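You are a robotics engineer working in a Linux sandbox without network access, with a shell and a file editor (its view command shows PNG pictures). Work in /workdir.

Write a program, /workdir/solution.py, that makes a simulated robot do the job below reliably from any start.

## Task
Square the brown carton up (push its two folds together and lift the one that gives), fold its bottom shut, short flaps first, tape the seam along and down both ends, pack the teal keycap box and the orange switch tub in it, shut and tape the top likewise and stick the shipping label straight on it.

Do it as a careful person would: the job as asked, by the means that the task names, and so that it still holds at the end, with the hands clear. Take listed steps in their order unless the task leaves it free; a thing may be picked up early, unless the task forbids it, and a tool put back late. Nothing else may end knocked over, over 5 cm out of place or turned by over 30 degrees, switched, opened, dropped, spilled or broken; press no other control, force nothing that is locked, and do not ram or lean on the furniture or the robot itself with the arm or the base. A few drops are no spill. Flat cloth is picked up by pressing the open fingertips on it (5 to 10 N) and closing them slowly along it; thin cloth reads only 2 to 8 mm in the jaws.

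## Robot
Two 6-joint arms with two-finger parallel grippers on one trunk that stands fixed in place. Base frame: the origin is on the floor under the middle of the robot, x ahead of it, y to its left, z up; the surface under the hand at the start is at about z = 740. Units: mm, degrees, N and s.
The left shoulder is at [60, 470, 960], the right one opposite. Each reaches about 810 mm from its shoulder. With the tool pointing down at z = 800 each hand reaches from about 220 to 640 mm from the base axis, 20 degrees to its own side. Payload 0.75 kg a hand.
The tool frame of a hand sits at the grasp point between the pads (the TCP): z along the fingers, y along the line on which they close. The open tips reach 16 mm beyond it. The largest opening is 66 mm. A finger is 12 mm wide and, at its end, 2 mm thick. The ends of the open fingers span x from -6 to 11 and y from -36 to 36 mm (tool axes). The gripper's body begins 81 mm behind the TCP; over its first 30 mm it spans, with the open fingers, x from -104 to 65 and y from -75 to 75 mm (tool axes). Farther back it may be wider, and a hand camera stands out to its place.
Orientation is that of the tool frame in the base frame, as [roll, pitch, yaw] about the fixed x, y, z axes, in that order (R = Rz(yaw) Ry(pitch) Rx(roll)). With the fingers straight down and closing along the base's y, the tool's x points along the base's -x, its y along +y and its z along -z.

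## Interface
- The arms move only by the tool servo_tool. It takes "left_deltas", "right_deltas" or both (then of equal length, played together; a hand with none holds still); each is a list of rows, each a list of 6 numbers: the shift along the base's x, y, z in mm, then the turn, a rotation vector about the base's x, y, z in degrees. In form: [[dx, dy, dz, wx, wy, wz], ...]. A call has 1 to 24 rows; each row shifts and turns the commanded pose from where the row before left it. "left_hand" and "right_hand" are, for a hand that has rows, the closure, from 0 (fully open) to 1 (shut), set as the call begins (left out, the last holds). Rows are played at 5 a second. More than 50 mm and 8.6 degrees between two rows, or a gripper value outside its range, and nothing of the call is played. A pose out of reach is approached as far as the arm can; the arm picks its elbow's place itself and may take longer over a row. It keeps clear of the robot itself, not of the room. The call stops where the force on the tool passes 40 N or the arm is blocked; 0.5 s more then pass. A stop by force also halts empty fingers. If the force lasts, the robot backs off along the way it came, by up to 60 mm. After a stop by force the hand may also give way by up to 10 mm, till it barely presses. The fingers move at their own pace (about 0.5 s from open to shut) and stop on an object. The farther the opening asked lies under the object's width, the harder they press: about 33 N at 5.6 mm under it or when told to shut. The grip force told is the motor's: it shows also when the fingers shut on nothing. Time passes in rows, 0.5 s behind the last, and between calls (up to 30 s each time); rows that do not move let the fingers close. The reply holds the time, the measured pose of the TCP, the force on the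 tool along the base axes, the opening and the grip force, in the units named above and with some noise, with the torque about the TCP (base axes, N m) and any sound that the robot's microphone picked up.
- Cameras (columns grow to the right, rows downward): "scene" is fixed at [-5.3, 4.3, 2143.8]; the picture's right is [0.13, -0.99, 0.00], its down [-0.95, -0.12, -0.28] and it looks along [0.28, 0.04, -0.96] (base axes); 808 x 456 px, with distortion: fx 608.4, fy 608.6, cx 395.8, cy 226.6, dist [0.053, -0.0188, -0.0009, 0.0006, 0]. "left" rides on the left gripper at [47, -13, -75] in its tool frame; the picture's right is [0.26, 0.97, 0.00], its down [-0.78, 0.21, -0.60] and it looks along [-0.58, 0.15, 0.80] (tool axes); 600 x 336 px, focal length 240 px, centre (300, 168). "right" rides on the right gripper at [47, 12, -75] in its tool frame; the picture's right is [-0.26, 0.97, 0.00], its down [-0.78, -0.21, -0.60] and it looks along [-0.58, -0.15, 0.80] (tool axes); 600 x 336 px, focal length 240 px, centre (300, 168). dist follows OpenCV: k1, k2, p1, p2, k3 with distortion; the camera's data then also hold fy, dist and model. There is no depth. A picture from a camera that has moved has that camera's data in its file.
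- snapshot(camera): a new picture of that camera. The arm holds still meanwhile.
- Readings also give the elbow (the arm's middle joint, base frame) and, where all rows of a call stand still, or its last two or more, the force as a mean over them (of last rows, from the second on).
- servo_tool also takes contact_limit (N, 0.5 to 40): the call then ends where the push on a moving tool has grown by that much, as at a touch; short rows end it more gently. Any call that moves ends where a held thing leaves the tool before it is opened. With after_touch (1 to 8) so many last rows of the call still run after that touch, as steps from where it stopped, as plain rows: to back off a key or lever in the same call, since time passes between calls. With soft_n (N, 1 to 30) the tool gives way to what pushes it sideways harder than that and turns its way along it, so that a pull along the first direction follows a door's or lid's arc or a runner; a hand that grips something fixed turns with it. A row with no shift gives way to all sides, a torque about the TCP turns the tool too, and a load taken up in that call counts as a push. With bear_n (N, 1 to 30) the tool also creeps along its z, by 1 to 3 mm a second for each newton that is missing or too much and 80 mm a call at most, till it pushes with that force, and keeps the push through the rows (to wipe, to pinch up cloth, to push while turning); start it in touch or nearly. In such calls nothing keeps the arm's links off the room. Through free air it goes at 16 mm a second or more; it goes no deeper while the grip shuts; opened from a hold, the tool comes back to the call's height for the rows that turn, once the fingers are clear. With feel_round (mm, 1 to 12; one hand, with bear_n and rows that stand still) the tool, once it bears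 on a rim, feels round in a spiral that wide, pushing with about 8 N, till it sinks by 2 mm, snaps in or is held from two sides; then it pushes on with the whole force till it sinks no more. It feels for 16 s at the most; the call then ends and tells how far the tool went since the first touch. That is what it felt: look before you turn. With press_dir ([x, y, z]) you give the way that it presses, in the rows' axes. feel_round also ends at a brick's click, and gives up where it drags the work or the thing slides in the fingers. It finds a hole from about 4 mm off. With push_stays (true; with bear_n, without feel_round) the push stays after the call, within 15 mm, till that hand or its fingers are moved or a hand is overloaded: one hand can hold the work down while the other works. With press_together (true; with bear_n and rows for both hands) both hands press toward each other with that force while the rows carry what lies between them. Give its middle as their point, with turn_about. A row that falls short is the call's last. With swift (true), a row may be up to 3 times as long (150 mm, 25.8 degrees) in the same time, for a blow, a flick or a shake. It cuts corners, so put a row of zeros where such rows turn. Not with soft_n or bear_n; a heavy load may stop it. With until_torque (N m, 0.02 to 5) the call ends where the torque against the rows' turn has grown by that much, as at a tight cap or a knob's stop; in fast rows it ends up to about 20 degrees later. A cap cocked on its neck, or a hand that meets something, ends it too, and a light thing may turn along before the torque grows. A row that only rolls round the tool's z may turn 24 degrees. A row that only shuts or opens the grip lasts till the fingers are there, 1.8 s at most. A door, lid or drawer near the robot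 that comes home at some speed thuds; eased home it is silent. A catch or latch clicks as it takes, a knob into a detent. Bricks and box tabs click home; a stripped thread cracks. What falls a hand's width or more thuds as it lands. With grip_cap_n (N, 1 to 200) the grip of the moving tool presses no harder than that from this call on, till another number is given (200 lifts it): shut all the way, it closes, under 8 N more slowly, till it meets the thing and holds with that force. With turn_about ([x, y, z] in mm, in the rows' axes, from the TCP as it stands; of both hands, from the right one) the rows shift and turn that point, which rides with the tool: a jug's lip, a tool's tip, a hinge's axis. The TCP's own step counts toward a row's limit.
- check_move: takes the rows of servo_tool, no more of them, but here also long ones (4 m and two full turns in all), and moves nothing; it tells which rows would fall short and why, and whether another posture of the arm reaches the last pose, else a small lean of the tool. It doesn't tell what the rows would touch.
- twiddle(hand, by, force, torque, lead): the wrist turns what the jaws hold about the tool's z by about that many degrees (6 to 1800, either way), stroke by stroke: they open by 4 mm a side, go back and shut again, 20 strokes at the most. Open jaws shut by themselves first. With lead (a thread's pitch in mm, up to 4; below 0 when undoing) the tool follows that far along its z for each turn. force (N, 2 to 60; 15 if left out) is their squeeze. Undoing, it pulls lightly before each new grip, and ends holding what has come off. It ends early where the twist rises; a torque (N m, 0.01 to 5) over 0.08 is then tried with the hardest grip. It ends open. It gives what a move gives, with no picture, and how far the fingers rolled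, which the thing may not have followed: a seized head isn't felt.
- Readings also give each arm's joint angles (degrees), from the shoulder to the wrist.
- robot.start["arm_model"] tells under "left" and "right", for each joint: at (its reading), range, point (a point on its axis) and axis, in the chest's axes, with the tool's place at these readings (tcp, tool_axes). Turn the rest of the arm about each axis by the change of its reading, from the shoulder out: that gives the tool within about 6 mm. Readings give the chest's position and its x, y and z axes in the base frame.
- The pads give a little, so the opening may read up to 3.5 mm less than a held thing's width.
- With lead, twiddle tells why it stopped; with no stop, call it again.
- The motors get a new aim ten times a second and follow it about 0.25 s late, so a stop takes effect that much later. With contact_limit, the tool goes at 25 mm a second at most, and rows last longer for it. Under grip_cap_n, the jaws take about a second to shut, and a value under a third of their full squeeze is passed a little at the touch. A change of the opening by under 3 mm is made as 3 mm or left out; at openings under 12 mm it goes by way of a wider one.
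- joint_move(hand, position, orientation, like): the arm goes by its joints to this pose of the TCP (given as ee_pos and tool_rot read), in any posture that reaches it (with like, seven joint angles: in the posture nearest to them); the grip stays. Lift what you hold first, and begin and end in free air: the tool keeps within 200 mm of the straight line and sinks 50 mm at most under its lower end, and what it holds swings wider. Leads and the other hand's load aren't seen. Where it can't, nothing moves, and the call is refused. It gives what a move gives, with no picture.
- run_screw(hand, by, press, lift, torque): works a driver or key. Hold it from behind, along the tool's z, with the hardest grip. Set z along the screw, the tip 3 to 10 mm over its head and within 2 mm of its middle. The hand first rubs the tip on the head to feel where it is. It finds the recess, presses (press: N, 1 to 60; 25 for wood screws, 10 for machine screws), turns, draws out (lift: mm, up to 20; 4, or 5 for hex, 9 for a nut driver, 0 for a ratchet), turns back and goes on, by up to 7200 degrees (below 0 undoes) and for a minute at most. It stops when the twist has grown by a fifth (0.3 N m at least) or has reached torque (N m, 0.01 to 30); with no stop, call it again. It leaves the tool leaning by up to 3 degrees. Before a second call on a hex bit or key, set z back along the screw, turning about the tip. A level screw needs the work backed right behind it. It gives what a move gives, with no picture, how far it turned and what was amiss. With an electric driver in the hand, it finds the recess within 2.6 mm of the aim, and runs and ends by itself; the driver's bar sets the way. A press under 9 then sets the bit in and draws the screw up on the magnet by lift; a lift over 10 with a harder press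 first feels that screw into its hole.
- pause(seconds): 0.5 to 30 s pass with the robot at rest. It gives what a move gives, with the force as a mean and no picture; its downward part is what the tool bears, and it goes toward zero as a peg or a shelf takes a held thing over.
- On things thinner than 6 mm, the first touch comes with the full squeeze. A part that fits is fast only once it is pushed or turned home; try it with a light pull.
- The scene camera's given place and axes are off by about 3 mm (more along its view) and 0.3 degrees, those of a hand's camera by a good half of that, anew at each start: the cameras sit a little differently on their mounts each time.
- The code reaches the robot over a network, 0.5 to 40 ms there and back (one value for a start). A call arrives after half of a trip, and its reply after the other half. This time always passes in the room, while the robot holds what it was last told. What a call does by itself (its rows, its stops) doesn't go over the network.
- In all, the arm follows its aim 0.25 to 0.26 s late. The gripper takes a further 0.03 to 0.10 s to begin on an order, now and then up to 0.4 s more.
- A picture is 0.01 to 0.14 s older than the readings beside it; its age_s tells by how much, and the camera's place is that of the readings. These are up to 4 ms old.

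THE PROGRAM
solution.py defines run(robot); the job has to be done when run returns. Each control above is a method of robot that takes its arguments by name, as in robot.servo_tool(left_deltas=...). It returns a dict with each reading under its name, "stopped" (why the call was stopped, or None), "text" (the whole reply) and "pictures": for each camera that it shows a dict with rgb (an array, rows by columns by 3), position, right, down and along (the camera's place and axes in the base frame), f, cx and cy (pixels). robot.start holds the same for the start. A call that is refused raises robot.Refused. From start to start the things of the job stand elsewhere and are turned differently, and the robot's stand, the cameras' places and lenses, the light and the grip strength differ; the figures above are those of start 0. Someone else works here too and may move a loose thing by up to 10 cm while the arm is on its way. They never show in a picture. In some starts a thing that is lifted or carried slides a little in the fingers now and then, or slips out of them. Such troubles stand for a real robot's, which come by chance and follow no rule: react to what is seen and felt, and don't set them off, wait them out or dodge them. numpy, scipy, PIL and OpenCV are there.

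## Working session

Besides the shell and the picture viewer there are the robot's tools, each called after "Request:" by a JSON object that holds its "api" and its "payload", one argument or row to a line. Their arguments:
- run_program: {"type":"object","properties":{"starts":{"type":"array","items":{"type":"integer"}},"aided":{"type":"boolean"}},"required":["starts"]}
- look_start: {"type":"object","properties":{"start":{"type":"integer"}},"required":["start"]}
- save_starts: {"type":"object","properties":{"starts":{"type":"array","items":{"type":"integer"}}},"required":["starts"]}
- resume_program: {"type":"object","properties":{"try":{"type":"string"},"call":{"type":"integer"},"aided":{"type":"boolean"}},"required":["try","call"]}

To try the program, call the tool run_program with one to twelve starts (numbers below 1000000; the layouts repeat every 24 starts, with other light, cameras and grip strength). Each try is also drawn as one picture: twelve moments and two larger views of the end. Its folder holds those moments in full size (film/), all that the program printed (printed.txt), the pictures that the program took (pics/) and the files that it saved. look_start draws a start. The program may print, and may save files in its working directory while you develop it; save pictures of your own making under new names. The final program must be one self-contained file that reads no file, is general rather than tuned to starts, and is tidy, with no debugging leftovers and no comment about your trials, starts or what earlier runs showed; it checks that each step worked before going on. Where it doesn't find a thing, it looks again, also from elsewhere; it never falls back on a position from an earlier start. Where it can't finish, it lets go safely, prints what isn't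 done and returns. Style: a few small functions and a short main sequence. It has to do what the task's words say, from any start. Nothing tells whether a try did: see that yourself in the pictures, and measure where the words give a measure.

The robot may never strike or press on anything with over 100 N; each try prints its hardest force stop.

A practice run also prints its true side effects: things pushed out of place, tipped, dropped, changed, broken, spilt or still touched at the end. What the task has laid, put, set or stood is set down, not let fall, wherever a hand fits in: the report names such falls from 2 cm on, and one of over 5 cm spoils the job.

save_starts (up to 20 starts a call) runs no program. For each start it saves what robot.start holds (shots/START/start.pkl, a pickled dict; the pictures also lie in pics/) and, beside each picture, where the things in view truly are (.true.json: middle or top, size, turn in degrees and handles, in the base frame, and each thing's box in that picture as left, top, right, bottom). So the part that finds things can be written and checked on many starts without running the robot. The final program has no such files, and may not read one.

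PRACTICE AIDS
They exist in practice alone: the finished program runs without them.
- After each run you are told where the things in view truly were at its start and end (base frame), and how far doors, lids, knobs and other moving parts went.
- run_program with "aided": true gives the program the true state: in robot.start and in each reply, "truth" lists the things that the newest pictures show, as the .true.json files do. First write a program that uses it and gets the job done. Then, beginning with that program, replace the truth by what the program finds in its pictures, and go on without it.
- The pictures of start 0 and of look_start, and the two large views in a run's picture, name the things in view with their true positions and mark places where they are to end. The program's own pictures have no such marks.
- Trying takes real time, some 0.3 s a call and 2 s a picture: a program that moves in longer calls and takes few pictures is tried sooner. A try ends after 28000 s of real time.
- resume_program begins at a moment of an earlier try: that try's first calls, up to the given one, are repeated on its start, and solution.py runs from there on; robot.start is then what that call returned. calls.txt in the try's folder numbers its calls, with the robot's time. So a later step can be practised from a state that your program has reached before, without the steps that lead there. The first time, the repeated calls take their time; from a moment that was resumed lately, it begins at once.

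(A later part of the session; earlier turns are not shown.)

```bash
cd /workdir; cat s2/a_geom.py s2/b_arm.py s2/c_plan.py
```

```text
"""Square a carton up, shut and tape its bottom, pack it, shut and tape its top and label it.

Lengths are in mm, angles in degrees and forces in N. A pose is a 4 x 4 matrix in the base frame; most of the
geometry also takes stacks of them.
"""
import collections
import contextlib
import itertools

import cv2
import numpy as np
from scipy.optimize import least_squares
from scipy.spatial.transform import Rotation

TABLE = 740.0
UP = np.array([0.0, 0.0, 1.0])


class Failed(Exception):
    """A step did not work."""


# ---------------------------------------------------------------- geometry

def vec(*values):
    return np.stack(np.broadcast_arrays(*values), -1).astype(float)


def norm(v):
    return np.linalg.norm(v, axis=-1)


def unit(v):
    return np.asarray(v, float) / np.expand_dims(norm(v), -1)


def sin(degrees):
    return np.sin(np.radians(degrees))


def cos(degrees):
    return np.cos(np.radians(degrees))


def arccos(value):
    return np.degrees(np.arccos(np.clip(value, -1, 1)))


def bearing(x, y):
    return np.degrees(np.arctan2(y, x))


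def wrap(degrees, period=360):
    return (degrees + period / 2) % period - period / 2


def rot_about(axis, angle):
    R, i, j = np.zeros(np.shape(angle) + (3, 3)), (axis + 1) % 3, (axis + 2) % 3
    R[..., axis, axis] = 1
    R[..., i, i] = R[..., j, j] = cos(angle)
    R[..., j, i], R[..., i, j] = sin(angle), -sin(angle)
    return R


def rot_x(angle):
    return rot_about(0, angle)


def rot_y(angle):
    return rot_about(1, angle)


def rot_z(angle):
    return rot_about(2, angle)


def rot(vector):
    return Rotation.from_rotvec(np.array(vector, float), degrees=True).as_matrix()


def pose(position=(0, 0, 0), axes=np.eye(3)):
    T = np.zeros(np.broadcast_shapes(np.shape(position)[:-1], axes.shape[:-2]) + (4, 4))
    T[..., :3, :3], T[..., :3, 3], T[..., 3, 3] = axes, position, 1
    return T


def level(x, y, yaw, z=TABLE):
    return pose(vec(x, y, z), rot_z(yaw))


def origin(T):
    return T[..., :3, 3]


def yaw_of(T):
    return bearing(T[..., 0, 0], T[..., 1, 0])


def inverse(T):
    return np.linalg.inv(T)


def apply(T, points):
    """Points given in the frame T, in the frame that T is given in."""
    stacked = T.ndim > 2 and np.ndim(points) > 1
    return np.asarray(points, float) @ T[..., :3, :3].swapaxes(-1, -2) + (T[..., None, :3, 3] if stacked else origin(T))


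def shifted(T, by):
    return pose(origin(T) + by, T[..., :3, :3])


def raised(T, by):
    return shifted(T, np.multiply.outer(by, UP))


def aim(along, closing):
    """Tool axes with the fingers along one direction and closing near another."""
    z = unit(along)
    x = unit(np.cross(closing, z))
    return np.stack([x, np.cross(z, x), z], -1)


def difference(a, b):
    """The row that leads from pose a to pose b."""
    return np.r_[origin(b) - origin(a), Rotation.from_matrix(b[:3, :3] @ a[:3, :3].T).as_rotvec(degrees=True)]


def stepped(T, row):
    return pose(origin(T) + row[..., :3], rot(row[..., 3:]) @ T[:3, :3])


def combinations(*ranges):
    """Every combination of some values, as one array for each range."""
    return [values.ravel() for values in np.meshgrid(*ranges, indexing="ij")]


# ---------------------------------------------------------------- the arms' kinematics

UPPER_ARM, FOREARM, HAND = vec(59.55, 0, 300), 300.0, 199.8
LOWEST, HIGHEST = vec(-175, -104, 16, -175, -105, -175), vec(175, 70, 178, 175, 126, 175)


def shoulder(side):
    return vec(60, 470 * side, 960)


def chain(side, q):
    """Elbow, wrist and tool pose at the joint angles q."""
    q = np.moveaxis(q, -1, 0)
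    R = rot_z(-side * q[0]) @ rot_y(q[1])
    elbow = shoulder(side) + R @ UPPER_ARM
    R = R @ rot_y(q[2])
    wrist = elbow + FOREARM * R[..., 2]
    R = R @ rot_z(-side * q[3]) @ rot_y(q[4]) @ rot_z(-side * q[5])
    return elbow, wrist, pose(wrist + HAND * R[..., 2], R)


def forward(side, q):
    return chain(side, q)[2]


def joints(side, T, flipped=False):
    """Joint angles for a tool pose, with the wrist bent the usual way or flipped."""
    x, y, z = np.moveaxis(apply(T, (0, 0, -HAND)) - shoulder(side), -1, 0)
    upper, reach, lean = norm(UPPER_ARM), norm(vec(x, y, z)), bearing(z, np.hypot(x, y))
    lift = lean - arccos((upper ** 2 + reach ** 2 - FOREARM ** 2) / (2 * upper * reach)) - bearing(*UPPER_ARM[::-2])
    dip = lean + arccos((FOREARM ** 2 + reach ** 2 - upper ** 2) / (2 * FOREARM * reach))
    M = (rot_z(bearing(x, y)) @ rot_y(dip)).swapaxes(-1, -2) @ T[..., :3, :3]
    sign = -1 if flipped else 1
    return vec(-side * bearing(x, y), lift, dip - lift, -side * bearing(sign * M[..., 0, 2], sign * M[..., 1, 2]),
               sign * arccos(M[..., 2, 2]), -side * bearing(-sign * M[..., 2, 0], sign * M[..., 2, 1]))


def room(q):
    """How many degrees the joints are from their ends and from a straight wrist."""
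    return np.minimum(np.minimum(q - LOWEST, HIGHEST - q).min(-1), np.abs(q[..., 4]) - 12)


# ---------------------------------------------------------------- moving the soft arms

SAG = vec(.8, .16, .165, .6, .3, 3.2)  # degrees that a joint yields per N m
PLAY = vec(.25, .08, .32, .22, .15, .28)  # degrees that friction holds a joint back
PLAY_BY_LOAD = vec(0, .08, .055, 0, .05, 0)
OPEN = 66


def camera_pose(data):
    u, _, vt = np.linalg.svd(np.stack([data["right"], data["down"], data["along"]], 1))
    return pose(data["position"], u @ vt)


class Arm:
    """One arm: its readings, its calibration, what it holds and what it was last told."""

    def __init__(self, name, side, reply):
        self.name, self.side = name, side
        self.offsets, self.mount = np.zeros(6), np.eye(4)
        self.trim, self.lean = np.zeros(6), np.zeros(6)
        self.push, self.adrift = np.zeros(3), False
        self.hold()
        self.read(reply)
        self.aim = self.q
        self.command = self.command_for(self.q)
        self.eye = inverse(self.reading) @ camera_pose(reply["pictures"][name])

    def hold(self, spheres=(), weight=0.0, weight_at=(0, 0, 0), push_at=(0, 0, 0)):
        """Note what the hand holds: its shape, its weight and where it pushes with it (tool frame)."""
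        self.held, self.weight, self.weight_at, self.push_at = np.reshape(spheres, (-1, 4)), weight, weight_at, push_at

    def read(self, reply):
        axes = Rotation.from_euler("xyz", reply[self.name + "_tool_rot"], degrees=True).as_matrix()
        self.reading = pose(reply[self.name + "_ee_pos"], axes)
        self.q = joints(self.side, self.reading, reply[self.name + "_joint angles"][5] < 0)
        self.opening = reply[self.name + "_grip_width"]

    @property
    def pose(self):
        return forward(self.side, self.q + self.offsets)

    @property
    def posture(self):
        return self.aim + self.offsets

    @property
    def target(self):
        return forward(self.side, self.posture)

    def joints(self, T):
        return joints(self.side, T, self.aim[4] < 0)

    def room(self, posture):
        return room(posture - self.offsets)

    def torques(self, q):
        """The torques that the arm's weight, its load and its push put on the joints."""
        elbow, wrist, T = chain(self.side, q + np.array([-np.eye(6), np.eye(6)]) / 2)
        lifting = (7.6 * elbow + 8.1 * wrist + 4.4 * origin(T) + self.weight * apply(T, self.weight_at)) @ UP
        before, after = lifting + apply(T, self.push_at) @ self.push
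        return (before - after) / 1000 / np.radians(1)

    def command_for(self, q):
        """The pose to command so that the joints come to read q."""
        self.lean = np.clip(self.lean + (q - self.aim) / 0.3, -1, 1)
        self.aim, torques = q, self.torques(q)
        return forward(self.side, q - SAG * torques + (PLAY + PLAY_BY_LOAD * np.abs(torques)) * self.lean + self.trim)

    def leg(self, T, by_joints, count):
        """Evenly spaced postures on the way to the pose T."""
        if self.room(self.joints(T)) < min(0, room(self.aim) - 1):
            log(self.joints(T))  # DEV
            raise Failed(f"the {self.name} arm does not reach {origin(T).round()}")
        shares = np.linspace(0, 1, count + 1)[:, None]
        if by_joints:
            return self.posture + (self.joints(T) - self.posture) * shares
        return self.joints(stepped(self.target, difference(self.target, T) * shares))

    def rows_needed(self, T, push, by_joints, step, turn):
        poses = forward(self.side, self.leg(T, by_joints, 6))
        parts = 6 * np.array([difference(a, b) for a, b in zip(poses, poses[1:])])
        return int(max(norm(parts[:, :3]).max() / step, norm(parts[:, 3:]).max() / turn, norm(push - self.push) / 4) + .99)

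    def commands(self, T, push, by_joints, count):
        found = []
        for q, self.push in zip(self.leg(T, by_joints, count)[1:], np.linspace(self.push, push, count + 1)[1:]):
            found.append(self.command_for(q - self.offsets))
        return found


class Rig:
    """Both arms, and what is known of the table. All poses given to it are true poses."""

    def __init__(self, robot):
        self.robot = robot
        self.left, self.right = self.arms = Arm("left", 1, robot.start), Arm("right", -1, robot.start)
        self.scene_mount, self.gains = np.eye(4), {}
        self.edge, self.furniture, self.clutter, self.places, self.carton = None, [], None, {}, None
        self.heard, self.gun_home, self.gun_grasp, self.label_hold = "", None, None, None

    def other(self, arm):
        return self.right if arm is self.left else self.left

    def ask(self, control, **arguments):
        try:
            reply = getattr(self.robot, control)(**arguments)
        except self.robot.Refused as refusal:
            raise Failed(f"the robot refused a move: {refusal}")
        for arm in self.arms:
            arm.read(reply)
        self.heard += reply["text"].partition("heard:")[2].partition("\n")[0]
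        note(self, reply, arguments)  # DEV
        return reply

    def wait(self, seconds=0.5):
        self.ask("pause", seconds=seconds)

    def play(self, commands, grips=None, batch=24, **options):
        """Send lists of commanded poses, one pose a row."""
        hands = {arm.name + "_hand": 1 - opening / OPEN for arm, opening in (grips or {}).items()}
        for first in range(0, len(next(iter(commands.values()))), batch):
            rows = {arm: rows_between([arm.command] + poses[first:first + batch]) for arm, poses in commands.items()}
            reply = self.ask("servo_tool", **{arm.name + "_deltas": rows[arm].tolist() for arm in rows}, **hands, **options)
            if reply["stopped"] or "out of reach" in reply["text"]:
                for arm in rows:
                    arm.command, arm.aim, arm.push, arm.adrift = arm.reading, arm.q, np.zeros(3), True
                    if f"({arm.name} hand): the held thing left" in (reply["stopped"] or ""):
                        arm.hold()
                why = reply["stopped"] or reply["text"].partition("as far as the arm can: ")[2]
                raise Failed(f"a move fell short: {why.split(';')[0].split(' (the')[0]}")
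            for arm in rows:
                for row in rows[arm]:
                    arm.command = stepped(arm.command, row)

    def follow(self, paths, step=25.0, turn=5.0, by_joints=False, **options):
        """Lead the arms through their lists of poses, in straight lines or by their joints.

        A pose may come paired with the force that the tool is to exert there."""
        commands = {arm: [] for arm in paths}
        before = {arm: (arm.aim, arm.push) for arm in paths}
        try:
            for goals in zip(*paths.values()):
                goals = {arm: goal if isinstance(goal, tuple) else (goal, np.zeros(3)) for arm, goal in zip(paths, goals)}
                count = max(1, *(arm.rows_needed(*goal, by_joints, step, turn) for arm, goal in goals.items()))
                for arm, goal in goals.items():
                    commands[arm] += arm.commands(*goal, by_joints, count)
        except Failed:
            for arm in paths:
                arm.aim, arm.push = before[arm]
            raise
        self.play(commands, **options)

    def move(self, targets, **options):
        self.follow({arm: [goal] for arm, goal in targets.items()}, **options)

    def grip(self, openings):
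        self.play({arm: [arm.command] for arm in openings}, openings)

    def settle(self, *arms):
        """In free air, trim the commands until the tools are at their targets."""
        for _ in range(3):
            off = [arm for arm in arms if norm(difference(arm.pose, arm.target) * [1, 1, 1, 1.5, 1.5, 1.5]) > 1.2]
            for arm in off:
                error = np.where(np.abs(arm.aim - arm.q) > 0.08, arm.aim - arm.q, 0)
                arm.lean, arm.trim = np.where(error, np.sign(error), arm.lean), np.clip(arm.trim + error, -1.2, 1.2)
            if off:
                self.play({arm: [arm.command_for(arm.aim)] for arm in off})

    def jump(self, arm, posture):
        """Have the robot itself go to a nearby posture. This passes a straight wrist, and finds the command again after a stop."""
        aim, command = arm.aim, arm.command_for(posture - arm.offsets)
        arm.aim = aim
        self.ask("joint_move", hand=arm.name, position=origin(command).tolist(), like=np.insert(posture, 2, 0).tolist(),
                 orientation=Rotation.from_matrix(command[:3, :3]).as_euler("xyz", True).tolist())
        arm.aim, arm.command, arm.adrift = posture - arm.offsets, command, False


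def rows_between(poses):
    rows = np.array([difference(a, b) for a, b in zip(poses, poses[1:])])
    return np.round(rows / np.maximum(1, np.maximum(norm(rows[:, :3]) / 49.5, norm(rows[:, 3:]) / 8.5))[:, None], 3)


# ---------------------------------------------------------------- keeping clear

TIP = vec(2.5, 0, 16)


def block(T, low, high):
    """An obstacle: the box between two corners in the frame T."""
    return T @ pose(np.add(low, high) / 2), np.abs(np.subtract(high, low)) / 2


def bar(a, b, radius):
    return block(pose(a, aim(b - a, (0.1, 1, 0.2))), (-radius, -radius, -radius), (radius, radius, norm(b - a) + radius))


def hand_blocks(T, opening=0):
    wide = opening / 2 + 22
    return [block(T, (-20, -wide, -73), (20, wide, 0)), block(T, (-22, -77, -97), (22, 77, -71)),
            block(T, (0, -28, -97), (65, 28, -68)), block(T, (-124, -26, -145), (0, 26, -92)),
            block(T, (-42, -42, -230), (42, 42, -97))]


def arm_blocks(arm):
    elbow, wrist, T = chain(arm.side, arm.q + arm.offsets)
    held = [block(T, sphere[:3] - sphere[3], sphere[:3] + sphere[3]) for sphere in arm.held]
    return [bar(shoulder(arm.side), elbow, 50), bar(elbow, wrist, 40)] + hand_blocks(T, arm.opening) + held


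def hand_spheres(arm, opening):
    """Spheres (x, y, z, radius) that cover the hand, but for its fingertips."""
    finger = [(7, 4, -6, 6), (11, 9, -24, 10), (16, 13, -44, 13), (10, 13, -62, 14)]
    spheres = [(i * x, j * (y + opening / 2), z, r) for x, y, z, r in finger for i in (1, -1) for j in (1, -1)]
    spheres += [(x, y, -84, 15) for x in (-9, 9) for y in (-62, -31, 0, 31, 62)]
    spheres += [(30, -13 * arm.side, -85, 10), (51, -13 * arm.side, -82, 14), (-50, 0, -124, 14), (-80, 0, -122, 24),
                (-102, 0, -112, 24), (-12, 0, -120, 36), (0, 0, -160, 42), (0, 0, -200, 42)]
    return np.array(spheres, float)


def distances(points, blocks):
    """How far each point is from the nearest block."""
    least = np.full(points.shape[:-1], 999.0)
    for T, half in blocks:
        x, y, z = np.moveaxis(np.abs((points - origin(T)) @ T[:3, :3]) - half, -1, 0)
        outside = np.sqrt(np.maximum(x, 0) ** 2 + np.maximum(y, 0) ** 2 + np.maximum(z, 0) ** 2)
        least = np.minimum(least, outside + np.minimum(np.maximum(np.maximum(x, y), z), 0))
    return least


def gaps(arm, q, spheres, blocks, weights=1.0):
    """The least gap that postures leave between the blocks and the forearm or some spheres on the hand."""
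    elbow, wrist, T = chain(arm.side, q)
    forearm = distances(np.linspace(wrist, elbow, 6), blocks).min(0) - 35
    return np.minimum(forearm, ((distances(apply(T, spheres[:, :3]), blocks) - spheres[:, 3]) * weights).min(-1))


def surroundings(rig, but=()):
    """The furniture and the things on the table, without the carton."""
    things = [block(T, *box) for name, T in rig.places.items() if name not in but for box in THINGS[name].boxes]
    return rig.furniture + things


def margins(rig, arm, choices, obstacles=(), opening=0, but=(), flipped=False, held=()):
    """For lists of tool poses, how clear each keeps of the joints' ends and of the obstacles, less some for strain.

    obstacles holds a list of further blocks for each of the first poses of a list."""
    q, spheres = joints(arm.side, choices, flipped), np.r_[hand_spheres(arm, opening), np.reshape(held, (-1, 4))]
    weights = np.ones(len(spheres))
    weights[:16] = 90 / (16 - spheres[:16, 2])  # a small gap will do near the fingertips
    score = np.minimum(3 * arm.room(q).min(-1) - 12, 20)
    reached = (score > -7.5) & (np.abs(np.diff(q, axis=-2)) < 120).all((-1, -2))
    for i, near in itertools.zip_longest(range(choices.shape[-3]), obstacles, fillvalue=[]):
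        score[reached] = np.minimum(score[reached], gaps(arm, q[reached, i], spheres, surroundings(rig, but) + near, weights))
    return np.where(reached, score - np.abs(np.abs(q[..., 3:]) - vec(0, 60, 0)).max(-2).sum(-1) / 60, -999)


def hand_gaps(arm, choices, obstacles, opening):
    """For lists of tool poses, how clear the hand itself keeps of some obstacles."""
    spheres = hand_spheres(arm, opening)
    return (distances(apply(choices, spheres[:, :3]), obstacles) - spheres[:, 3]).min((-1, -2))


def pick_best(arm, scores):
    plan_note(arm, scores)  # DEV
    if scores.max() < -40:
        raise Failed(f"the {arm.name} hand cannot get to where it is needed")
    return scores.argmax()


def best_of(rig, arm, choices, *details, cost=0.0):
    """The number of the list of tool poses with the best margin."""
    return pick_best(arm, margins(rig, arm, np.asarray(choices), *details) - cost)


def best_poses(rig, arm, choices, *details, **more):
    return choices[best_of(rig, arm, choices, *details, **more)]


def tip_at(point, axes, tip=TIP):
    return pose(point - axes @ tip, axes)


def leaning(*tilts):
    """Tool axes that lean every way and are rolled every way."""
    tilt, way, spin = combinations(tilts, range(0, 360, 15), range(0, 360, 30))
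    return rot_z(way) @ rot_y(180 - tilt) @ rot_z(spin)


def best_axes(rig, arm, poses_for, obstacles, tilts):
    """The best way to lean the shut hand, for the list of poses that poses_for makes of tool axes."""
    axes = leaning(*tilts)
    return axes[best_of(rig, arm, np.stack(poses_for(axes), 1), obstacles)]


def route(rig, arm, goal, opening):
    """Postures on a short and clear way to a posture, and the gap by which that way is worse than its ends."""
    blocks = surroundings(rig) + arm_blocks(rig.other(arm)) + (rig.carton.blocks() if rig.carton else [])
    spheres = np.r_[hand_spheres(arm, opening), arm.held, [(2, -opening / 2, 10, 7), (2, opening / 2, 10, 7)]]
    start, ends = arm.posture, forward(arm.side, np.array([arm.posture, goal]))
    wanted = min(20, gaps(arm, np.array([start, goal]), spheres, blocks).min() - 1)
    for count, lift, stray in ((1, 0, 0), (30, 120, 0), (60, 220, 12), (150, 280, 30)):
        chance = np.random.default_rng(count)
        lifted = arm.joints(shifted(ends, chance.uniform((-.3, -.3, 0), (.3, .3, 1), (count, 2, 3)) * lift))
        middle = lifted.mean(1) + chance.normal(0, stray, (count, 6)) * vec(1, 1, 1, .5, .5, .5)
        ways = np.stack(np.broadcast_arrays(start, lifted[:, 0], middle, lifted[:, 1], goal), 1)
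        q = np.linspace(ways[:, :-1], ways[:, 1:], 9 if lift else 16)
        clear = gaps(arm, q, spheres, blocks)
        reached = arm.room(q[..., 1:, :]).min((0, 2)) > min(3, arm.room(np.array([start, goal])).min() - 1)
        reached &= q[..., 2].min((0, 2)) > min(start[2], goal[2], 45) - 3
        worst = np.where(reached, clear.min((0, 2)) - wanted, -99)
        cost = np.abs(np.diff(ways, axis=1)).sum(1) @ vec(1, 1, 1, 1, 1, .3) / 20 + np.maximum(25 - clear, 0).mean((0, 2))
        best = (cost - 20 * np.minimum(worst, 0)).argmin()
        if worst[best] >= 0:
            break
    return ways[best, 1:] if lift else [goal], min(worst[best], 0) + max(wanted - 4, 0)


def travel(rig, goals, opening=None):
    """Bring each arm in turn to its pose, round whatever is in the way, and set the fingers meanwhile."""
    waiting = list(goals)
    for _ in range(2 * len(goals)):
        arm = waiting.pop(0)
        width = opening[arm] if isinstance(opening, dict) else opening
        way, margin = route(rig, arm, arm.joints(goals[arm]), max(width or 0, arm.opening))
        route_note(arm, way, margin)  # DEV
        if margin < -6 or waiting and gaps(arm, way[-1], hand_spheres(arm, OPEN), arm_blocks(waiting[0])) < 10:
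            waiting.append(arm)
            continue
        arm.trim = np.zeros(6)
        rig.follow({arm: list(forward(arm.side, np.array(way)))}, by_joints=True, step=40, turn=7.5,
                   grips=None if width is None else {arm: width})
        if arm.adrift:
            rig.jump(arm, arm.posture)
        if not waiting:
            return
    raise Failed(f"the {waiting[0].name} arm finds no clear way")
```

```bash
cd /workdir; cat s2/d_cam.py s2/e_see.py
```

```text
# ---------------------------------------------------------------- pictures

class View:
    """A picture and the pose of the camera that took it."""

    def __init__(self, rig, arm=None):
        self.arm, self.name = arm, arm.name if arm else "scene"
        data = rig.robot.snapshot(camera=self.name)["pictures"][self.name]
        self.given, self.q = camera_pose(data), arm.q if arm else None
        self.rgb = np.ascontiguousarray(data["rgb"])
        self.focal, self.centre = vec(data["f"], data.get("fy", data["f"])), vec(data["cx"], data["cy"])
        self.dist = np.array(data.get("dist", np.zeros(5)), float)
        self.pose = self.place(arm.offsets, arm.mount) if arm else self.place(None, rig.scene_mount)
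        self.free, self.cache = self.free_of_arms(rig), {}
        keep(rig, self)  # DEV

    def place(self, offsets, mount):
        """The camera's pose under a calibration of its arm (if it has one) and its mount."""
        if self.arm is None:
            return self.given @ mount
        on_tool = inverse(forward(self.arm.side, self.q)) @ self.given
        return forward(self.arm.side, self.q + offsets) @ on_tool @ mount

    def free_of_arms(self, rig):
        """A mask of the pixels that no arm hides."""
        corners, parts = vec(*combinations(*[(-1, 1)] * 3)), []
        for arm in rig.arms:
            if arm is self.arm:
                section = [(-9, -2, 18), (13, -2, 18), (13, 6, 18), (-28, -2, -70), (20, -2, -60), (26, 30, -50), (0, 45, -70)]
                parts += [apply(arm.pose, (section + vec(0, arm.opening / 2, 0)) * (1, side, 1)) for side in (1, -1)]
            else:
                parts += [apply(T, corners * half) for T, half in arm_blocks(arm)[:7]]
        mask = np.ones(self.rgb.shape[:2], np.uint8)
        for points in parts:
            points = points[apply(inverse(self.pose), points)[:, 2] > 5]
            if len(points) > 2:
                cv2.fillConvexPoly(mask, cv2.convexHull(self.project(points).astype(np.int32)), 0)
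        return mask

    def project(self, points):
        x, y, depth = np.moveaxis(apply(inverse(self.pose), points), -1, 0)
        x, y = x / np.maximum(depth, 1), y / np.maximum(depth, 1)
        if self.dist.any():
            (k1, k2, p1, p2, k3), r = self.dist, np.minimum(x * x + y * y, 2)
            gain = 1 + r * (k1 + r * (k2 + r * k3))
            x, y = x * gain + 2 * p1 * x * y + p2 * (r + 2 * x * x), y * gain + p1 * (r + 2 * y * y) + 2 * p2 * x * y
        return np.clip(np.stack([x, y], -1) * self.focal + self.centre, -2e4, 2e4)

    def rays(self, pixels):
        """Unit rays through pixels, in the camera's axes."""
        flat = ((np.reshape(pixels, (-1, 2)) - self.centre) / self.focal).reshape(-1, 1, 2)
        flat = cv2.undistortPoints(flat, np.eye(3), self.dist).reshape(-1, 2)
        return unit(np.c_[flat, np.ones(len(flat))])

    def sample(self, image, points):
        """The image's values where a grid of points shows; zero outside the picture."""
        return cv2.remap(image, self.project(points).astype(np.float32), None, cv2.INTER_LINEAR)


def grid(low, high, height, cell):
    """Points of a level rectangle, x along the columns and y along the rows."""
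    return vec(*np.meshgrid(np.arange(low[0], high[0], cell), np.arange(low[1], high[1], cell)), height)


# ---------------------------------------------------------------- calibration

PRINTED_LEVELS = TABLE + vec(32, 62, 75)  # the printed tops of the keycap box, the tub and the label
ARM_SPREAD = vec(1, .5, .7, 3, 2, 3, 1.3, 1.3, 1.0, .17, .17, .17)
SCENE_SPREAD = vec(2.5, 2.5, 4, .25, .25, .25)


def features(view):
    """Rays, rough places and descriptors of the marks that a view shows on the table."""
    low, height = vec(200, -450), TABLE + 40
    points = grid(low, (850, 650), height, 1.0)
    gray = cv2.cvtColor(view.rgb, cv2.COLOR_RGB2GRAY)
    seen = cv2.erode(view.sample(np.ones_like(gray), points), np.ones((9, 9), np.uint8))
    sift = cv2.SIFT_create(contrastThreshold=0.015, enable_precise_upscale=True)
    top = view.sample(gray, points)
    marks = list({mark.pt: mark for mark in sift.detect(top, seen)}.values())
    for mark in marks:
        mark.angle = 0
    marks, descriptors = sift.compute(top, marks)
    if len(marks) < 2:
        return None
    places = np.c_[np.array([mark.pt for mark in marks]) + low, np.full(len(marks), height)]
    return view.rays(view.project(places)), places, descriptors


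def matches(views):
    """For each mark that two views share: the views' numbers and their rays to it."""
    found, pairs = [features(view) for view in views], []
    for i, j in itertools.combinations(range(len(views)), 2):
        if found[i] is None or found[j] is None:
            continue
        (rays_i, at_i, text_i), (rays_j, at_j, text_j) = found[i], found[j]
        for best, second in cv2.BFMatcher().knnMatch(text_i, text_j, k=2):
            a, b = best.queryIdx, best.trainIdx
            if best.distance < min(0.7 * second.distance, 220) and norm(at_i[a] - at_j[b]) < 120:
                pairs.append((i, j, rays_i[a], rays_j[b]))
    if len(pairs) < 150:
        raise Failed("the cameras show too little to calibrate the arms")
    return [np.array(column) for column in zip(*pairs)]


def meeting(poses, i, j, rays_i, rays_j):
    """How far pairs of rays miss (pixels), at what height they meet, and pixels per mm of that height."""
    a = np.einsum("nij,nj->ni", poses[i, :3, :3], rays_i)
    b = np.einsum("nij,nj->ni", poses[j, :3, :3], rays_j)
    base = poses[j, :3, 3] - poses[i, :3, 3]
    across_a, across_b = np.cross(base, a), np.cross(base, b)
    miss = 240 * (across_a * b).sum(1) / np.sqrt((across_a ** 2 + across_b ** 2).sum(1) + 1e-9)
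    c = (a * b).sum(1)
    far = ((base * a).sum(1) - c * (base * b).sum(1)) / (1 - c * c + 1e-6)
    return miss, poses[i, 2, 3] + far * a[:, 2], 120 * np.sqrt(np.maximum(1 - c * c, 0)) / np.maximum(far, 100)


def soft(errors, scale):
    """Residuals that count outliers little."""
    return np.sign(errors) * np.sqrt(np.log1p((errors / scale) ** 2))


def adjust(views):
    """Joint offsets and camera mounts under which the views agree; also the share of marks that do."""
    pairs = matches(views)
    spread = np.r_[ARM_SPREAD, ARM_SPREAD, SCENE_SPREAD]

    def split(x):
        parts = {"left": x[:12], "right": x[12:24], "scene": np.r_[np.zeros(6), x[24:]]}
        return {name: (part[:6], pose(part[6:9], rot(part[9:]))) for name, part in parts.items()}

    def meet(x):
        found = split(x)
        return meeting(np.array([view.place(*found[view.name]) for view in views]), *pairs)

    def errors(x, scale, levels, printed):
        miss, height, gain = meet(x)
        return np.r_[soft(miss, scale), soft(((height - levels) * gain)[printed], scale), x / spread * 3]

    x = np.zeros(len(spread))
    for scale, band in ((20, 0), (5, 0), (1.5, 0), (1, 6), (0.5, 3)):
        miss, height, _ = meet(x)
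        levels = PRINTED_LEVELS[np.abs(height[:, None] - PRINTED_LEVELS).argmin(1)]
        printed = (np.abs(height - levels) < band) & (np.abs(miss) < 1.5)
        x = least_squares(errors, x, args=(scale, levels, printed), x_scale=spread, max_nfev=15).x
    return split(x), np.mean(np.abs(meet(x)[0]) < 1.5)


CALIBRATION_POSTURES = {
    "left": [(13, -18, 130, 55, 62, -121), (-3, 10, 121, 64, 57, -99), (33, 46, 42, 0, 106, -60),
             (50, 45, 50, 6, 57, -43), (36, 6, 121, 54, 29, -42), (10, 11, 100, 48, 77, -34),
             (70, 13, 91, -29, 58, 25), (65, 46, 42, -10, 84, 46), (44, 50, 45, 44, 69, 69)],
    "right": [(7, -22, 146, 60, 45, -129), (20, 38, 68, 36, 87, -111), (66, 5, 97, -23, 67, -53),
              (41, 37, 58, -11, 86, -52), (6, 1, 116, 43, 70, -16), (59, 10, 109, -22, 31, 52),
              (40, 36, 47, 23, 92, 36), (10, 8, 99, 53, 66, 37), (39, 17, 106, 69, 28, 54)]}
PARKED = {"left": vec(5, -25, 118, 0, 80, 0), "right": vec(-25, -25, 125, 0, 75, 0)}


def park(rig, *arms):
    travel(rig, {arm: forward(arm.side, PARKED[arm.name]) for arm in arms or rig.arms}, OPEN)


def calibrate(rig):
    """Find out how far the joints read wrong, from pictures of the table. Returns the pictures."""
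    park(rig)
    views = [View(rig)]
    for arm in rig.arms:
        for q in CALIBRATION_POSTURES[arm.name]:
            rig.move({arm: forward(arm.side, vec(*q))}, by_joints=True, step=40, turn=7)
            rig.wait()
            views.append(View(rig, arm))
        park(rig, arm)
    found, agreeing = adjust(views)
    if agreeing < 0.4:
        raise Failed("the arms could not be calibrated")
    rig.scene_mount = found["scene"][1]
    for arm in rig.arms:
        arm.offsets, arm.mount = found[arm.name]
    for view in views:
        view.pose = view.place(*found[view.name])
    return views


# ---------------------------------------------------------------- fitting shapes to the edges in pictures

DIRECTIONS = 12


def edges(view):
    """For each direction in the picture, how clearly an edge runs that way at each pixel (0 to 127)."""
    lab = cv2.cvtColor(cv2.GaussianBlur(view.rgb.astype(np.float32) / 255, (0, 0), 0.8), cv2.COLOR_RGB2Lab)
    dx, dy = cv2.Sobel(lab, -1, 1, 0), cv2.Sobel(lab, -1, 0, 1)
    found = []
    for angle in np.arange(DIRECTIONS) * 180 / DIRECTIONS:
        line = np.zeros((9, 9), np.float32)
        for along in np.arange(-4, 4.1, 0.5):
            line[round(4 + along * sin(angle)), round(4 + along * cos(angle))] += 1 / 17
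        across = cv2.filter2D(cv2.addWeighted(dy, cos(angle), dx, -sin(angle), 0), -1, line)
        found.append(np.sqrt(cv2.transform(across * across, np.ones((1, 3)))))
    grain, free = float(np.median([layer[::3, ::3] for layer in found])), cv2.erode(view.free, np.ones((3, 3), np.uint8))
    clear = (np.maximum(layer - found[i - DIRECTIONS // 2], 0) for i, layer in enumerate(found))
    return np.array([np.int8(127 * layer / (layer + 2 * grain + 3) * free + 0.5) for layer in clear])


def widened(view, pixels):
    """The view's edges, spread over some pixels, less what is usual in their neighbourhood."""
    if 0 not in view.cache:
        view.cache[0] = edges(view)
    if pixels not in view.cache:
        disc = cv2.getStructuringElement(cv2.MORPH_ELLIPSE, (pixels // 2 * 2 + 1,) * 2)
        wide = (cv2.GaussianBlur(cv2.dilate(np.float32(layer), disc), (0, 0), pixels / 2) for layer in view.cache[0])
        view.cache[pixels] = np.array([np.int8(np.rint(layer - cv2.blur(layer, (20 + 4 * pixels,) * 2)) * view.free) for layer in wide])
    return view.cache[pixels]


def behind(points, eye, panels, sizes):
    """Which points the panels hide from an eye; a panel spans y and z of its frame."""
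    hidden = np.zeros(points.shape[:-1], bool)
    for frames, (width, height) in zip(inverse(panels).swapaxes(0, 1), sizes):
        p, e = apply(frames, points), apply(frames, eye)[:, None]
        met = p + (e - p) * (p[..., :1] / (p[..., :1] - e[..., :1] + 1e-9))
        hidden |= ((p[..., 0] * e[..., 0] < 0) & (np.abs(p[..., 0]) > 2) & (np.abs(met[..., 1]) < width / 2)
                   & (np.abs(met[..., 2] - height / 2) < abs(height) / 2))
    return hidden


def support(views, dashes, panels, sizes, slack):
    """For each of several sets of dashes: how much edge lies under them, and how many of them are in sight."""
    total, seen, middles = np.zeros(len(dashes)), np.zeros(len(dashes)), dashes.mean(2)
    for view in views:
        reach = norm(middles[0].mean(0) - origin(view.pose))
        maps = widened(view, max(1, round(slack * view.focal[0] / reach)))
        a, b = np.moveaxis(view.project(dashes), 2, 0)
        x, y = np.moveaxis(np.rint((a + b) / 2).astype(int), -1, 0)
        weight = np.minimum(norm(b - a) / 8, 1) * (x >= 0) * (y >= 0) * (x < maps.shape[2]) * (y < maps.shape[1])
        if len(sizes):
            few = slice(None if len(dashes) < 100 else 1)
            weight = weight * ~behind(middles[few], origin(view.pose), panels[few], sizes)
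        x, y = x.clip(0, maps.shape[2] - 1), y.clip(0, maps.shape[1] - 1)
        way = np.rint(bearing(*np.moveaxis(b - a, -1, 0)) * DIRECTIONS / 180).astype(int) % DIRECTIONS
        total += (maps[way, y, x] * weight).sum(1) / 127
        seen += (view.free[y, x] * weight).sum(1)
    return total, seen


def fit(views, model, guess, spans, groups=((0, 1, 2),), sizes=(), doubt=lambda tries: 0):
    """The parameters near a guess under which a model's dashes lie on edges, and how well they then do (0 to 1)."""
    best, chance = np.array(guess, float), np.random.default_rng(0)
    for share, slack in ((1, 6), (.4, 4), (.2, 2), (.08, 1), (.04, 1)):
        for group in map(list, groups):
            tries = np.tile(best, (4 if share == 1 and len(group) > 1 else 1, 60 if len(group) == 1 else 300, 1))
            tries[:, 1:, group] += np.take(spans, group) * share * chance.uniform(-1, 1, tries[:, 1:, group].shape)
            total, seen = np.concatenate([support(views, *model(some), sizes, slack) for some in tries], 1)
            tries = np.concatenate(tries)
            winner = (total - doubt(tries)).argmax()
            best = tries[winner]
    return best, total[winner] / (seen[winner] + 10)


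def dashed(*lines, length=12):
    """Lines through corners, cut into dashes."""
    runs = [np.linspace(a, b, max(2, round(norm(np.subtract(b, a)) / length) + 1)) for line in lines for a, b in zip(line, line[1:])]
    return np.concatenate([np.stack([run[:-1], run[1:]], 1) for run in runs])


def placed(frames, dashes):
    return apply(frames, dashes.reshape(-1, 3)).reshape(len(frames), -1, 2, 3)


def rectangle(x0, x1, y0, y1, z):
    return vec((x0, x1, x1, x0, x0), (y0, y0, y1, y1, y0), z)


def circle(x, y, z, radius):
    angles = np.linspace(0, 360, max(13, radius // 2))
    return vec(x + radius * cos(angles), y + radius * sin(angles), z)


# ---------------------------------------------------------------- finding the things on the table

WOOD = vec(.70, .61, .47)
COLOURS = {"wood": ((33, .25, .5), (43, .38, .9)), "brown": ((27, .38, .4), (37, .52, .69)),
           "orange": ((17, .58, .5), (29.5, 1, 2)), "teal": ((150, .18, .2), (197, 1, 2)),
           "blue": ((198, .25, .2), (240, 1, 2)), "white": ((0, 0, .62), (360, .19, 2))}

# A thing has coloured patches, further edges, marks that tell its two ends apart, and boxes that enclose it.
Thing = collections.namedtuple("Thing", "colours patches lines marks boxes")
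FLAT, KEYCAPS, TUB, GUN, LABEL = "flat carton", "keycap box", "switch tub", "tape gun", "label"
THINGS = {
    FLAT: Thing(["brown"], [rectangle(-181, 181, -120, 120, 9)], [[(-181, y, 9), (181, y, 9)] for y in (-46, 46)],
                [[(x, y, 9), (x, 2.6 * y, 9)] for x in (-32, -28) for y in (-46, 46)], [((-181, -120, 0), (181, 120, 10))]),
    KEYCAPS: Thing(["teal", "white"], [rectangle(-65, 65, -25, 25, 32)], [rectangle(-65, 65, -25, 25, 0)], [],
                   [((-65, -25, 0), (65, 25, 32))]),
    TUB: Thing(["orange"], [circle(0, 0, 62, 27)], [], [], [((-25, -25, 0), (25, 25, 62))]),
    GUN: Thing(["blue"], [circle(35, 8, 55, 37), rectangle(-153, -22, -29, -8, 46)],
               [circle(35, 8, 55, 54), circle(142, -51, 55, 12)], [],
               [((-153, -32, 0), (0, -5, 46)), ((-20, -46, 0), (90, 63, 58)), ((90, -63, 0), (154, 20, 58))]),
    LABEL: Thing(["white"], [rectangle(-50, 50, -38, 38, 75)], [], [rectangle(-26, 92, -60, 60, 75)],
                 [((-26, -60, 0), (92, 60, 75)), ((-50, -38, 72), (-26, 38, 75))])}

# The gun's other side shows when it hangs in the hand, or when it has fallen over.
GUN_UNDERSIDE = [vec((-37.5, -37.5, 70.5, 148.5, 142, 101, -37.5), (-32.5, 24.5, 24.5, -46.5, -57, -45.5, -32.5), -1),
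                 vec((-45, -153, -153, -45), (-29, -29, -8, -8), 12), circle(35, 8, 5, 54)[2:12], circle(35, 8, 4, 37)[2:8]]
OVERTURNED, TURNED_OVER = "overturned tape gun", pose((-96, 18.5, 56), rot_y(180))
THINGS[OVERTURNED] = Thing(["blue"], [rectangle(-57, 57, -10.5, 10.5, 44)], [], [apply(TURNED_OVER, line) for line in GUN_UNDERSIDE],
                           [apply(TURNED_OVER, np.array(box)) for box in THINGS[GUN].boxes])


def balance(rig, views):
    """Set each camera's gains so that the table shows in its known colour."""
    for name in {view.name for view in views}:
        table = grid((310, -400), (600, 450), TABLE, 8)
        seen = np.concatenate([view.sample(view.rgb, table).reshape(-1, 3) for view in views if view.name == name]).astype(float)
        seen = seen[seen[:, 0] > 1.08 * seen[:, 2]]
        if len(seen) > 200:
            rig.gains[name] = WOOD / np.median(seen[seen.sum(1) >= np.median(seen.sum(1))], 0)


def merit(view, points):
    """How steeply and closely a view shows each of a grid of points, if at all."""
    rays = origin(view.pose) - points
    return view.sample(view.free, points) * view.focal[0] * unit(rays)[..., 2] ** 2 / norm(rays)


def votes(rig, views, colours, points):
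    """For a grid of points, the share of the views in which they have one of some colours; NaN where none shows them."""
    coloured, seen = 0, 0
    for view in views:
        if view.name in rig.gains:
            hsv = cv2.cvtColor(np.float32(cv2.blur(view.rgb, (3, 3)) * rig.gains[view.name]), cv2.COLOR_RGB2HSV)
            mask, weight = np.any([cv2.inRange(hsv, *COLOURS[colour]) for colour in colours], 0), merit(view, points) ** 2
            coloured, seen = coloured + weight * view.sample(np.float32(mask), points), seen + weight
    return np.float32(coloured / np.where(seen > 0, seen, np.nan))


def blob(rig, views, thing, low, high, base, cell=4):
    """How well the colours of a thing match between two corners, and at what place and turn they match best."""
    size = int(max(norm(patch[:, :2]).max() for patch in thing.patches) / cell) + 5
    points = grid(np.subtract(low, size * cell), np.add(high, size * cell), base + thing.patches[0][0, 2], cell)
    own, all_of_them = (votes(rig, views, colours, points) for colours in (thing.colours[:1], thing.colours))
    likely, spilling = np.nan_to_num((own + all_of_them) / 2, nan=0.35), np.nan_to_num(all_of_them)
    found = []
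    for yaw in range(0, 360, 6):
        inside = np.zeros((2 * size + 1,) * 2, np.float32)
        cv2.fillPoly(inside, [np.int32(8 * (patch @ rot_z(-yaw)[:, :2] / cell + size)) for patch in thing.patches], 1, shift=3)
        around = cv2.dilate(inside, np.ones((9, 9))) - cv2.dilate(inside, np.ones((3, 3)))
        match = (cv2.filter2D(likely, -1, inside / inside.sum()) - cv2.filter2D(spilling, -1, around / around.sum()))[size:-size, size:-size]
        found.append((match.max(), *points[size:-size, size:-size].reshape(-1, 3)[match.argmax(), :2], yaw))
    return max(found)


def find(rig, views, name, low=(230, -450), high=(720, 720), base=TABLE):
    """Where a thing lies between two corners, on the table or at another height; None if it does not show."""
    thing = THINGS[name]
    match, *guess = blob(rig, views, thing, low, high, base)
    dashes = dashed(*thing.patches, *thing.lines)
    views = sorted(views, key=lambda view: merit(view, apply(level(*guess, base), dashes)).mean())[-4:]
    best, quality = fit(views, lambda p: (placed(level(*p.T, base), dashes), None), guess, (14, 14, 8))
    ends = level(*best[:2], best[2] + vec(0, 180), base)
    found = ends[support(views, placed(ends, dashed(*thing.marks)), None, (), 3)[0].argmax() if thing.marks else 0]
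    find_note(rig, name, match, guess, found, quality)  # DEV
    return found if match > 0.37 and quality > 0.14 else None


def find_furniture(rig, views):
    """The table, the robot's platform, the wall at the left and the leaflet that leans at the back."""
    points = grid((150, -500), (800, 900), TABLE, 4)
    bare, xs, ys = np.nan_to_num(votes(rig, views, ["wood", "brown"], points)), points[0, :, 0], points[:, 0, 1]
    rig.edge = xs[(np.percentile(bare[ys < 400], 70, axis=0) > 0.4).argmax()]
    wall = ys[np.flatnonzero(np.percentile(bare[:, xs > rig.edge], 90, axis=1) > 0.25)[-1]]
    covered = np.percentile(bare[(ys > wall - 500) & (ys < wall - 300)], 70, axis=0) < 0.3
    back = xs[np.r_[np.flatnonzero(covered & (xs > rig.edge + 350)), -1][0]]
    log('furniture', rig.edge, wall, back)  # DEV
    rig.clutter = points[::2, ::2][cv2.blur(bare, (3, 3))[::2, ::2] < 0.35]
    rig.furniture = [block(np.eye(4), (rig.edge - 5, -900, 0), (1200, 900, TABLE)),
                     block(np.eye(4), (-300, -900, 0), (175, 900, 835)),
                     block(np.eye(4), (-300, wall + 10, 0), (1200, 1200, 2000)),
                     block(pose((back - 5, 0, TABLE), rot_y(15)), (0, wall - 700, 0), (200, wall, 290))]
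    rig.furniture += [block(pose(shoulder(arm.side)), (-55, -55, -130), (55, 55, 45)) for arm in rig.arms]


def vantage(rig, arm, at, distance, tilts, ways=range(0, 360, 30), rolls=range(0, 360, 30)):
    """A pose from which an arm's camera shows a point above its fingers; a way is a bearing along which it looks."""
    tilt, way, roll = combinations(tilts, ways, rolls)
    axes = rot_z(way) @ rot_y(180 - tilt) @ rot_z(roll)
    choices = pose(at - distance * axes[..., 2], axes @ rot_x(-17)) @ inverse(arm.eye)
    return best_poses(rig, arm, choices[:, None], [rig.carton.blocks() if rig.carton else []], OPEN)[0]


def views_from(rig, poses):
    """Pictures from the scene camera and from some hands at these poses."""
    travel(rig, poses, OPEN)
    rig.wait()
    return [View(rig)] + [View(rig, arm) for arm in poses]


def overviews(rig):
    """Pictures of all of the table that the arms reach, one after another."""
    for arm, x, y in ((rig.left, 470, 520), (rig.right, 430, -290), (rig.left, 470, 230), (rig.right, 450, -50)):
        yield views_from(rig, {arm: vantage(rig, arm, vec(x, y, TABLE), 390, (0, 15, 30))})
        park(rig, arm)


def locate(rig, name, views):
    """Find a thing again near its last place; failing that, look all over the table."""
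    near, stray = origin(rig.places.get(name, np.eye(4))), 300 if name == FLAT else 140
    found = find(rig, views, name, near[:2] - stray, near[:2] + stray, near[2]) if name in rig.places else None
    if found is None:
        park(rig)
        found = find(rig, sum(overviews(rig), []), name)
    if found is None:
        raise Failed(f"the {name} is not to be seen")
    rig.places[name] = found
    return found


def survey(rig):
    views = calibrate(rig)
    for more in itertools.islice(overviews(rig), 2):
        views += more[1:]
    balance(rig, views)
    find_furniture(rig, views)
    for name in (FLAT, KEYCAPS, TUB, GUN, LABEL):
        found = find(rig, views, name)
        rig.places[name] = locate(rig, name, views) if found is None else found


# ---------------------------------------------------------------- the standing carton

FAR, LEFT, NEAR, RIGHT = range(4)
UPRIGHT, UPSIDE_DOWN = 98, 170  # the height of the upper flaps when shut; upside down it stands on open flaps
FLAP = 74


class Carton:
    """The standing carton: its place, its height, how far it is out of square and the angles of its upper flaps."""

    def __init__(self, place, top, skew=0, flaps=(0, 0, 0, 0)):
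        self.top, self.skew, self.flaps = top, skew, np.array(flaps, float)
        self.frame = level(*origin(place)[:2], yaw_of(place), TABLE + top)
        self.sizes = [(157, 6 - top), (218, 3 - top)] * 2 + [(146, FLAP), (214, FLAP)] * 2

    def panels(self, x, y, yaw, skew, *flaps):
        """Frames of the walls and of the flaps, with x outward and y along the hinge."""
        across = 77 * vec(sin(skew), cos(skew), 0)
        hinges = [pose((107, 0, -6), rot_z(-skew)), pose(across - 3 * UP, rot_z(90)),
                  pose((-107, 0, -6), rot_z(180 - skew)), pose(-across - 3 * UP, rot_z(270))]
        hinges = [level(x, y, yaw, TABLE + self.top) @ hinge for hinge in hinges]
        return np.stack(hinges + [hinge @ pose(axes=rot_y(-angle)) for hinge, angle in zip(hinges, flaps)], -3)

    def state(self):
        return np.r_[origin(self.frame)[:2], yaw_of(self.frame), self.skew, self.flaps]

    def flap(self, which, angle):
        return self.panels(*self.state())[which] @ pose(axes=rot_y(-angle))

    def blocks(self, which=range(8)):
        frames = self.panels(*self.state())
        return [block(frames[i], (-2, -self.sizes[i][0] / 2, 0), (2, self.sizes[i][0] / 2, self.sizes[i][1])) for i in which]

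    def model(self, states):
        frames, dashes = self.panels(*states.T), []
        for i, (width, height) in enumerate(self.sizes):
            outline = rectangle(0, height, -width / 2, width / 2, 2 * (i < 4))[:, ::-1]
            dashes.append(placed(frames[:, i], dashed(outline[:4] if i > 3 else np.roll(outline[:4], 1, 0))))
        return np.concatenate(dashes, 1), frames

    def fitted(self, views, shift, turn, skew, flaps):
        def doubt(states):
            angles, moved = states[:, 4:], norm(states[:, :2] - origin(self.frame)[:2]) / shift
            return (8 * (1 - np.exp(-((angles - self.flaps) / 20) ** 2)) + np.maximum(angles - 92, 0)).sum(1) + 3 * moved ** 2

        groups = [(0, 1, 2), (0, 1, 2, 3)] + [(3,), (4,), (5,), (6,), (7,)] * bool(flaps)
        state, quality = fit(views, self.model, self.state(), (shift, shift, turn, skew, *[flaps] * 4), groups, self.sizes, doubt)
        return type(self)(level(*state[:3]), self.top, state[3], state[4:]), quality

    def sought(self, views, skew=5):
        """The carton as some views show it, even if it has been moved; None if it does not fit them."""
        shift, flaps, enough = 25, 90, 0.2
        if self.flaps.min() >= 90:
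            self.skew, skew, shift, flaps, enough = 0, 0, 12, 0, 0.17
        found = [self.fitted(views, shift, 10, skew, flaps)]
        if found[0][1] < enough + 0.035:
            states = self.state() + np.random.default_rng(0).uniform(-1, 1, (60, 400, 8)) * vec(190, 190, 60, 0, 0, 0, 0, 0)
            scores = np.array([support(views, self.model(some)[0], None, (), 9)[0] for some in states])
            hopeful = states.reshape(-1, 8)[np.argsort(-scores.ravel())[:60]]
            while len(hopeful) and len(found) < 6:
                found.append(type(self)(level(*hopeful[0, :3]), self.top, self.skew, self.flaps).fitted(views, 22, 10, skew, flaps))
                hopeful = hopeful[norm(hopeful - hopeful[0]) > 25]
        carton, quality = max(found, key=lambda pair: pair[1] + 0.025 * (pair is found[0]))
        carton_note(self, carton, quality, len(views))  # DEV
        return carton if quality > enough else None


class LyingCarton(Carton):
    """The squared carton as it lies on a long wall. Its place is that of the middle of this wall."""

    def panels(self, x, y, yaw, *angles):
        frames = super().panels(0, 0, 0, *angles)
        hinge = level(x, y, yaw) @ pose((0, -47, 2), rot_x(90) @ rot_z(270))
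        return (hinge @ inverse(frames[..., LEFT, :, :]))[..., None, :, :] @ frames


def views_of_carton(rig, distance=400, ways=(75, 90, 105)):
    """Pictures of the carton from above and from the sides of the hands that are empty."""
    at, arms = origin(rig.carton.frame) - 15 * UP, [arm for arm in rig.arms if not len(arm.held)]
    return views_from(rig, {arm: vantage(rig, arm, at, distance, (35, 45), np.multiply(ways, -arm.side)) for arm in arms})


def observe(rig, skew=5):
    """Look at the carton and bring what is known of it up to date. Returns the pictures."""
    for look in ((), (440, (45, 60))):
        views = views_of_carton(rig, *look)
        found = rig.carton.sought(views, skew)
        if found:
            rig.carton = found
            return views
    raise Failed("the carton is not to be seen as it should be")
```

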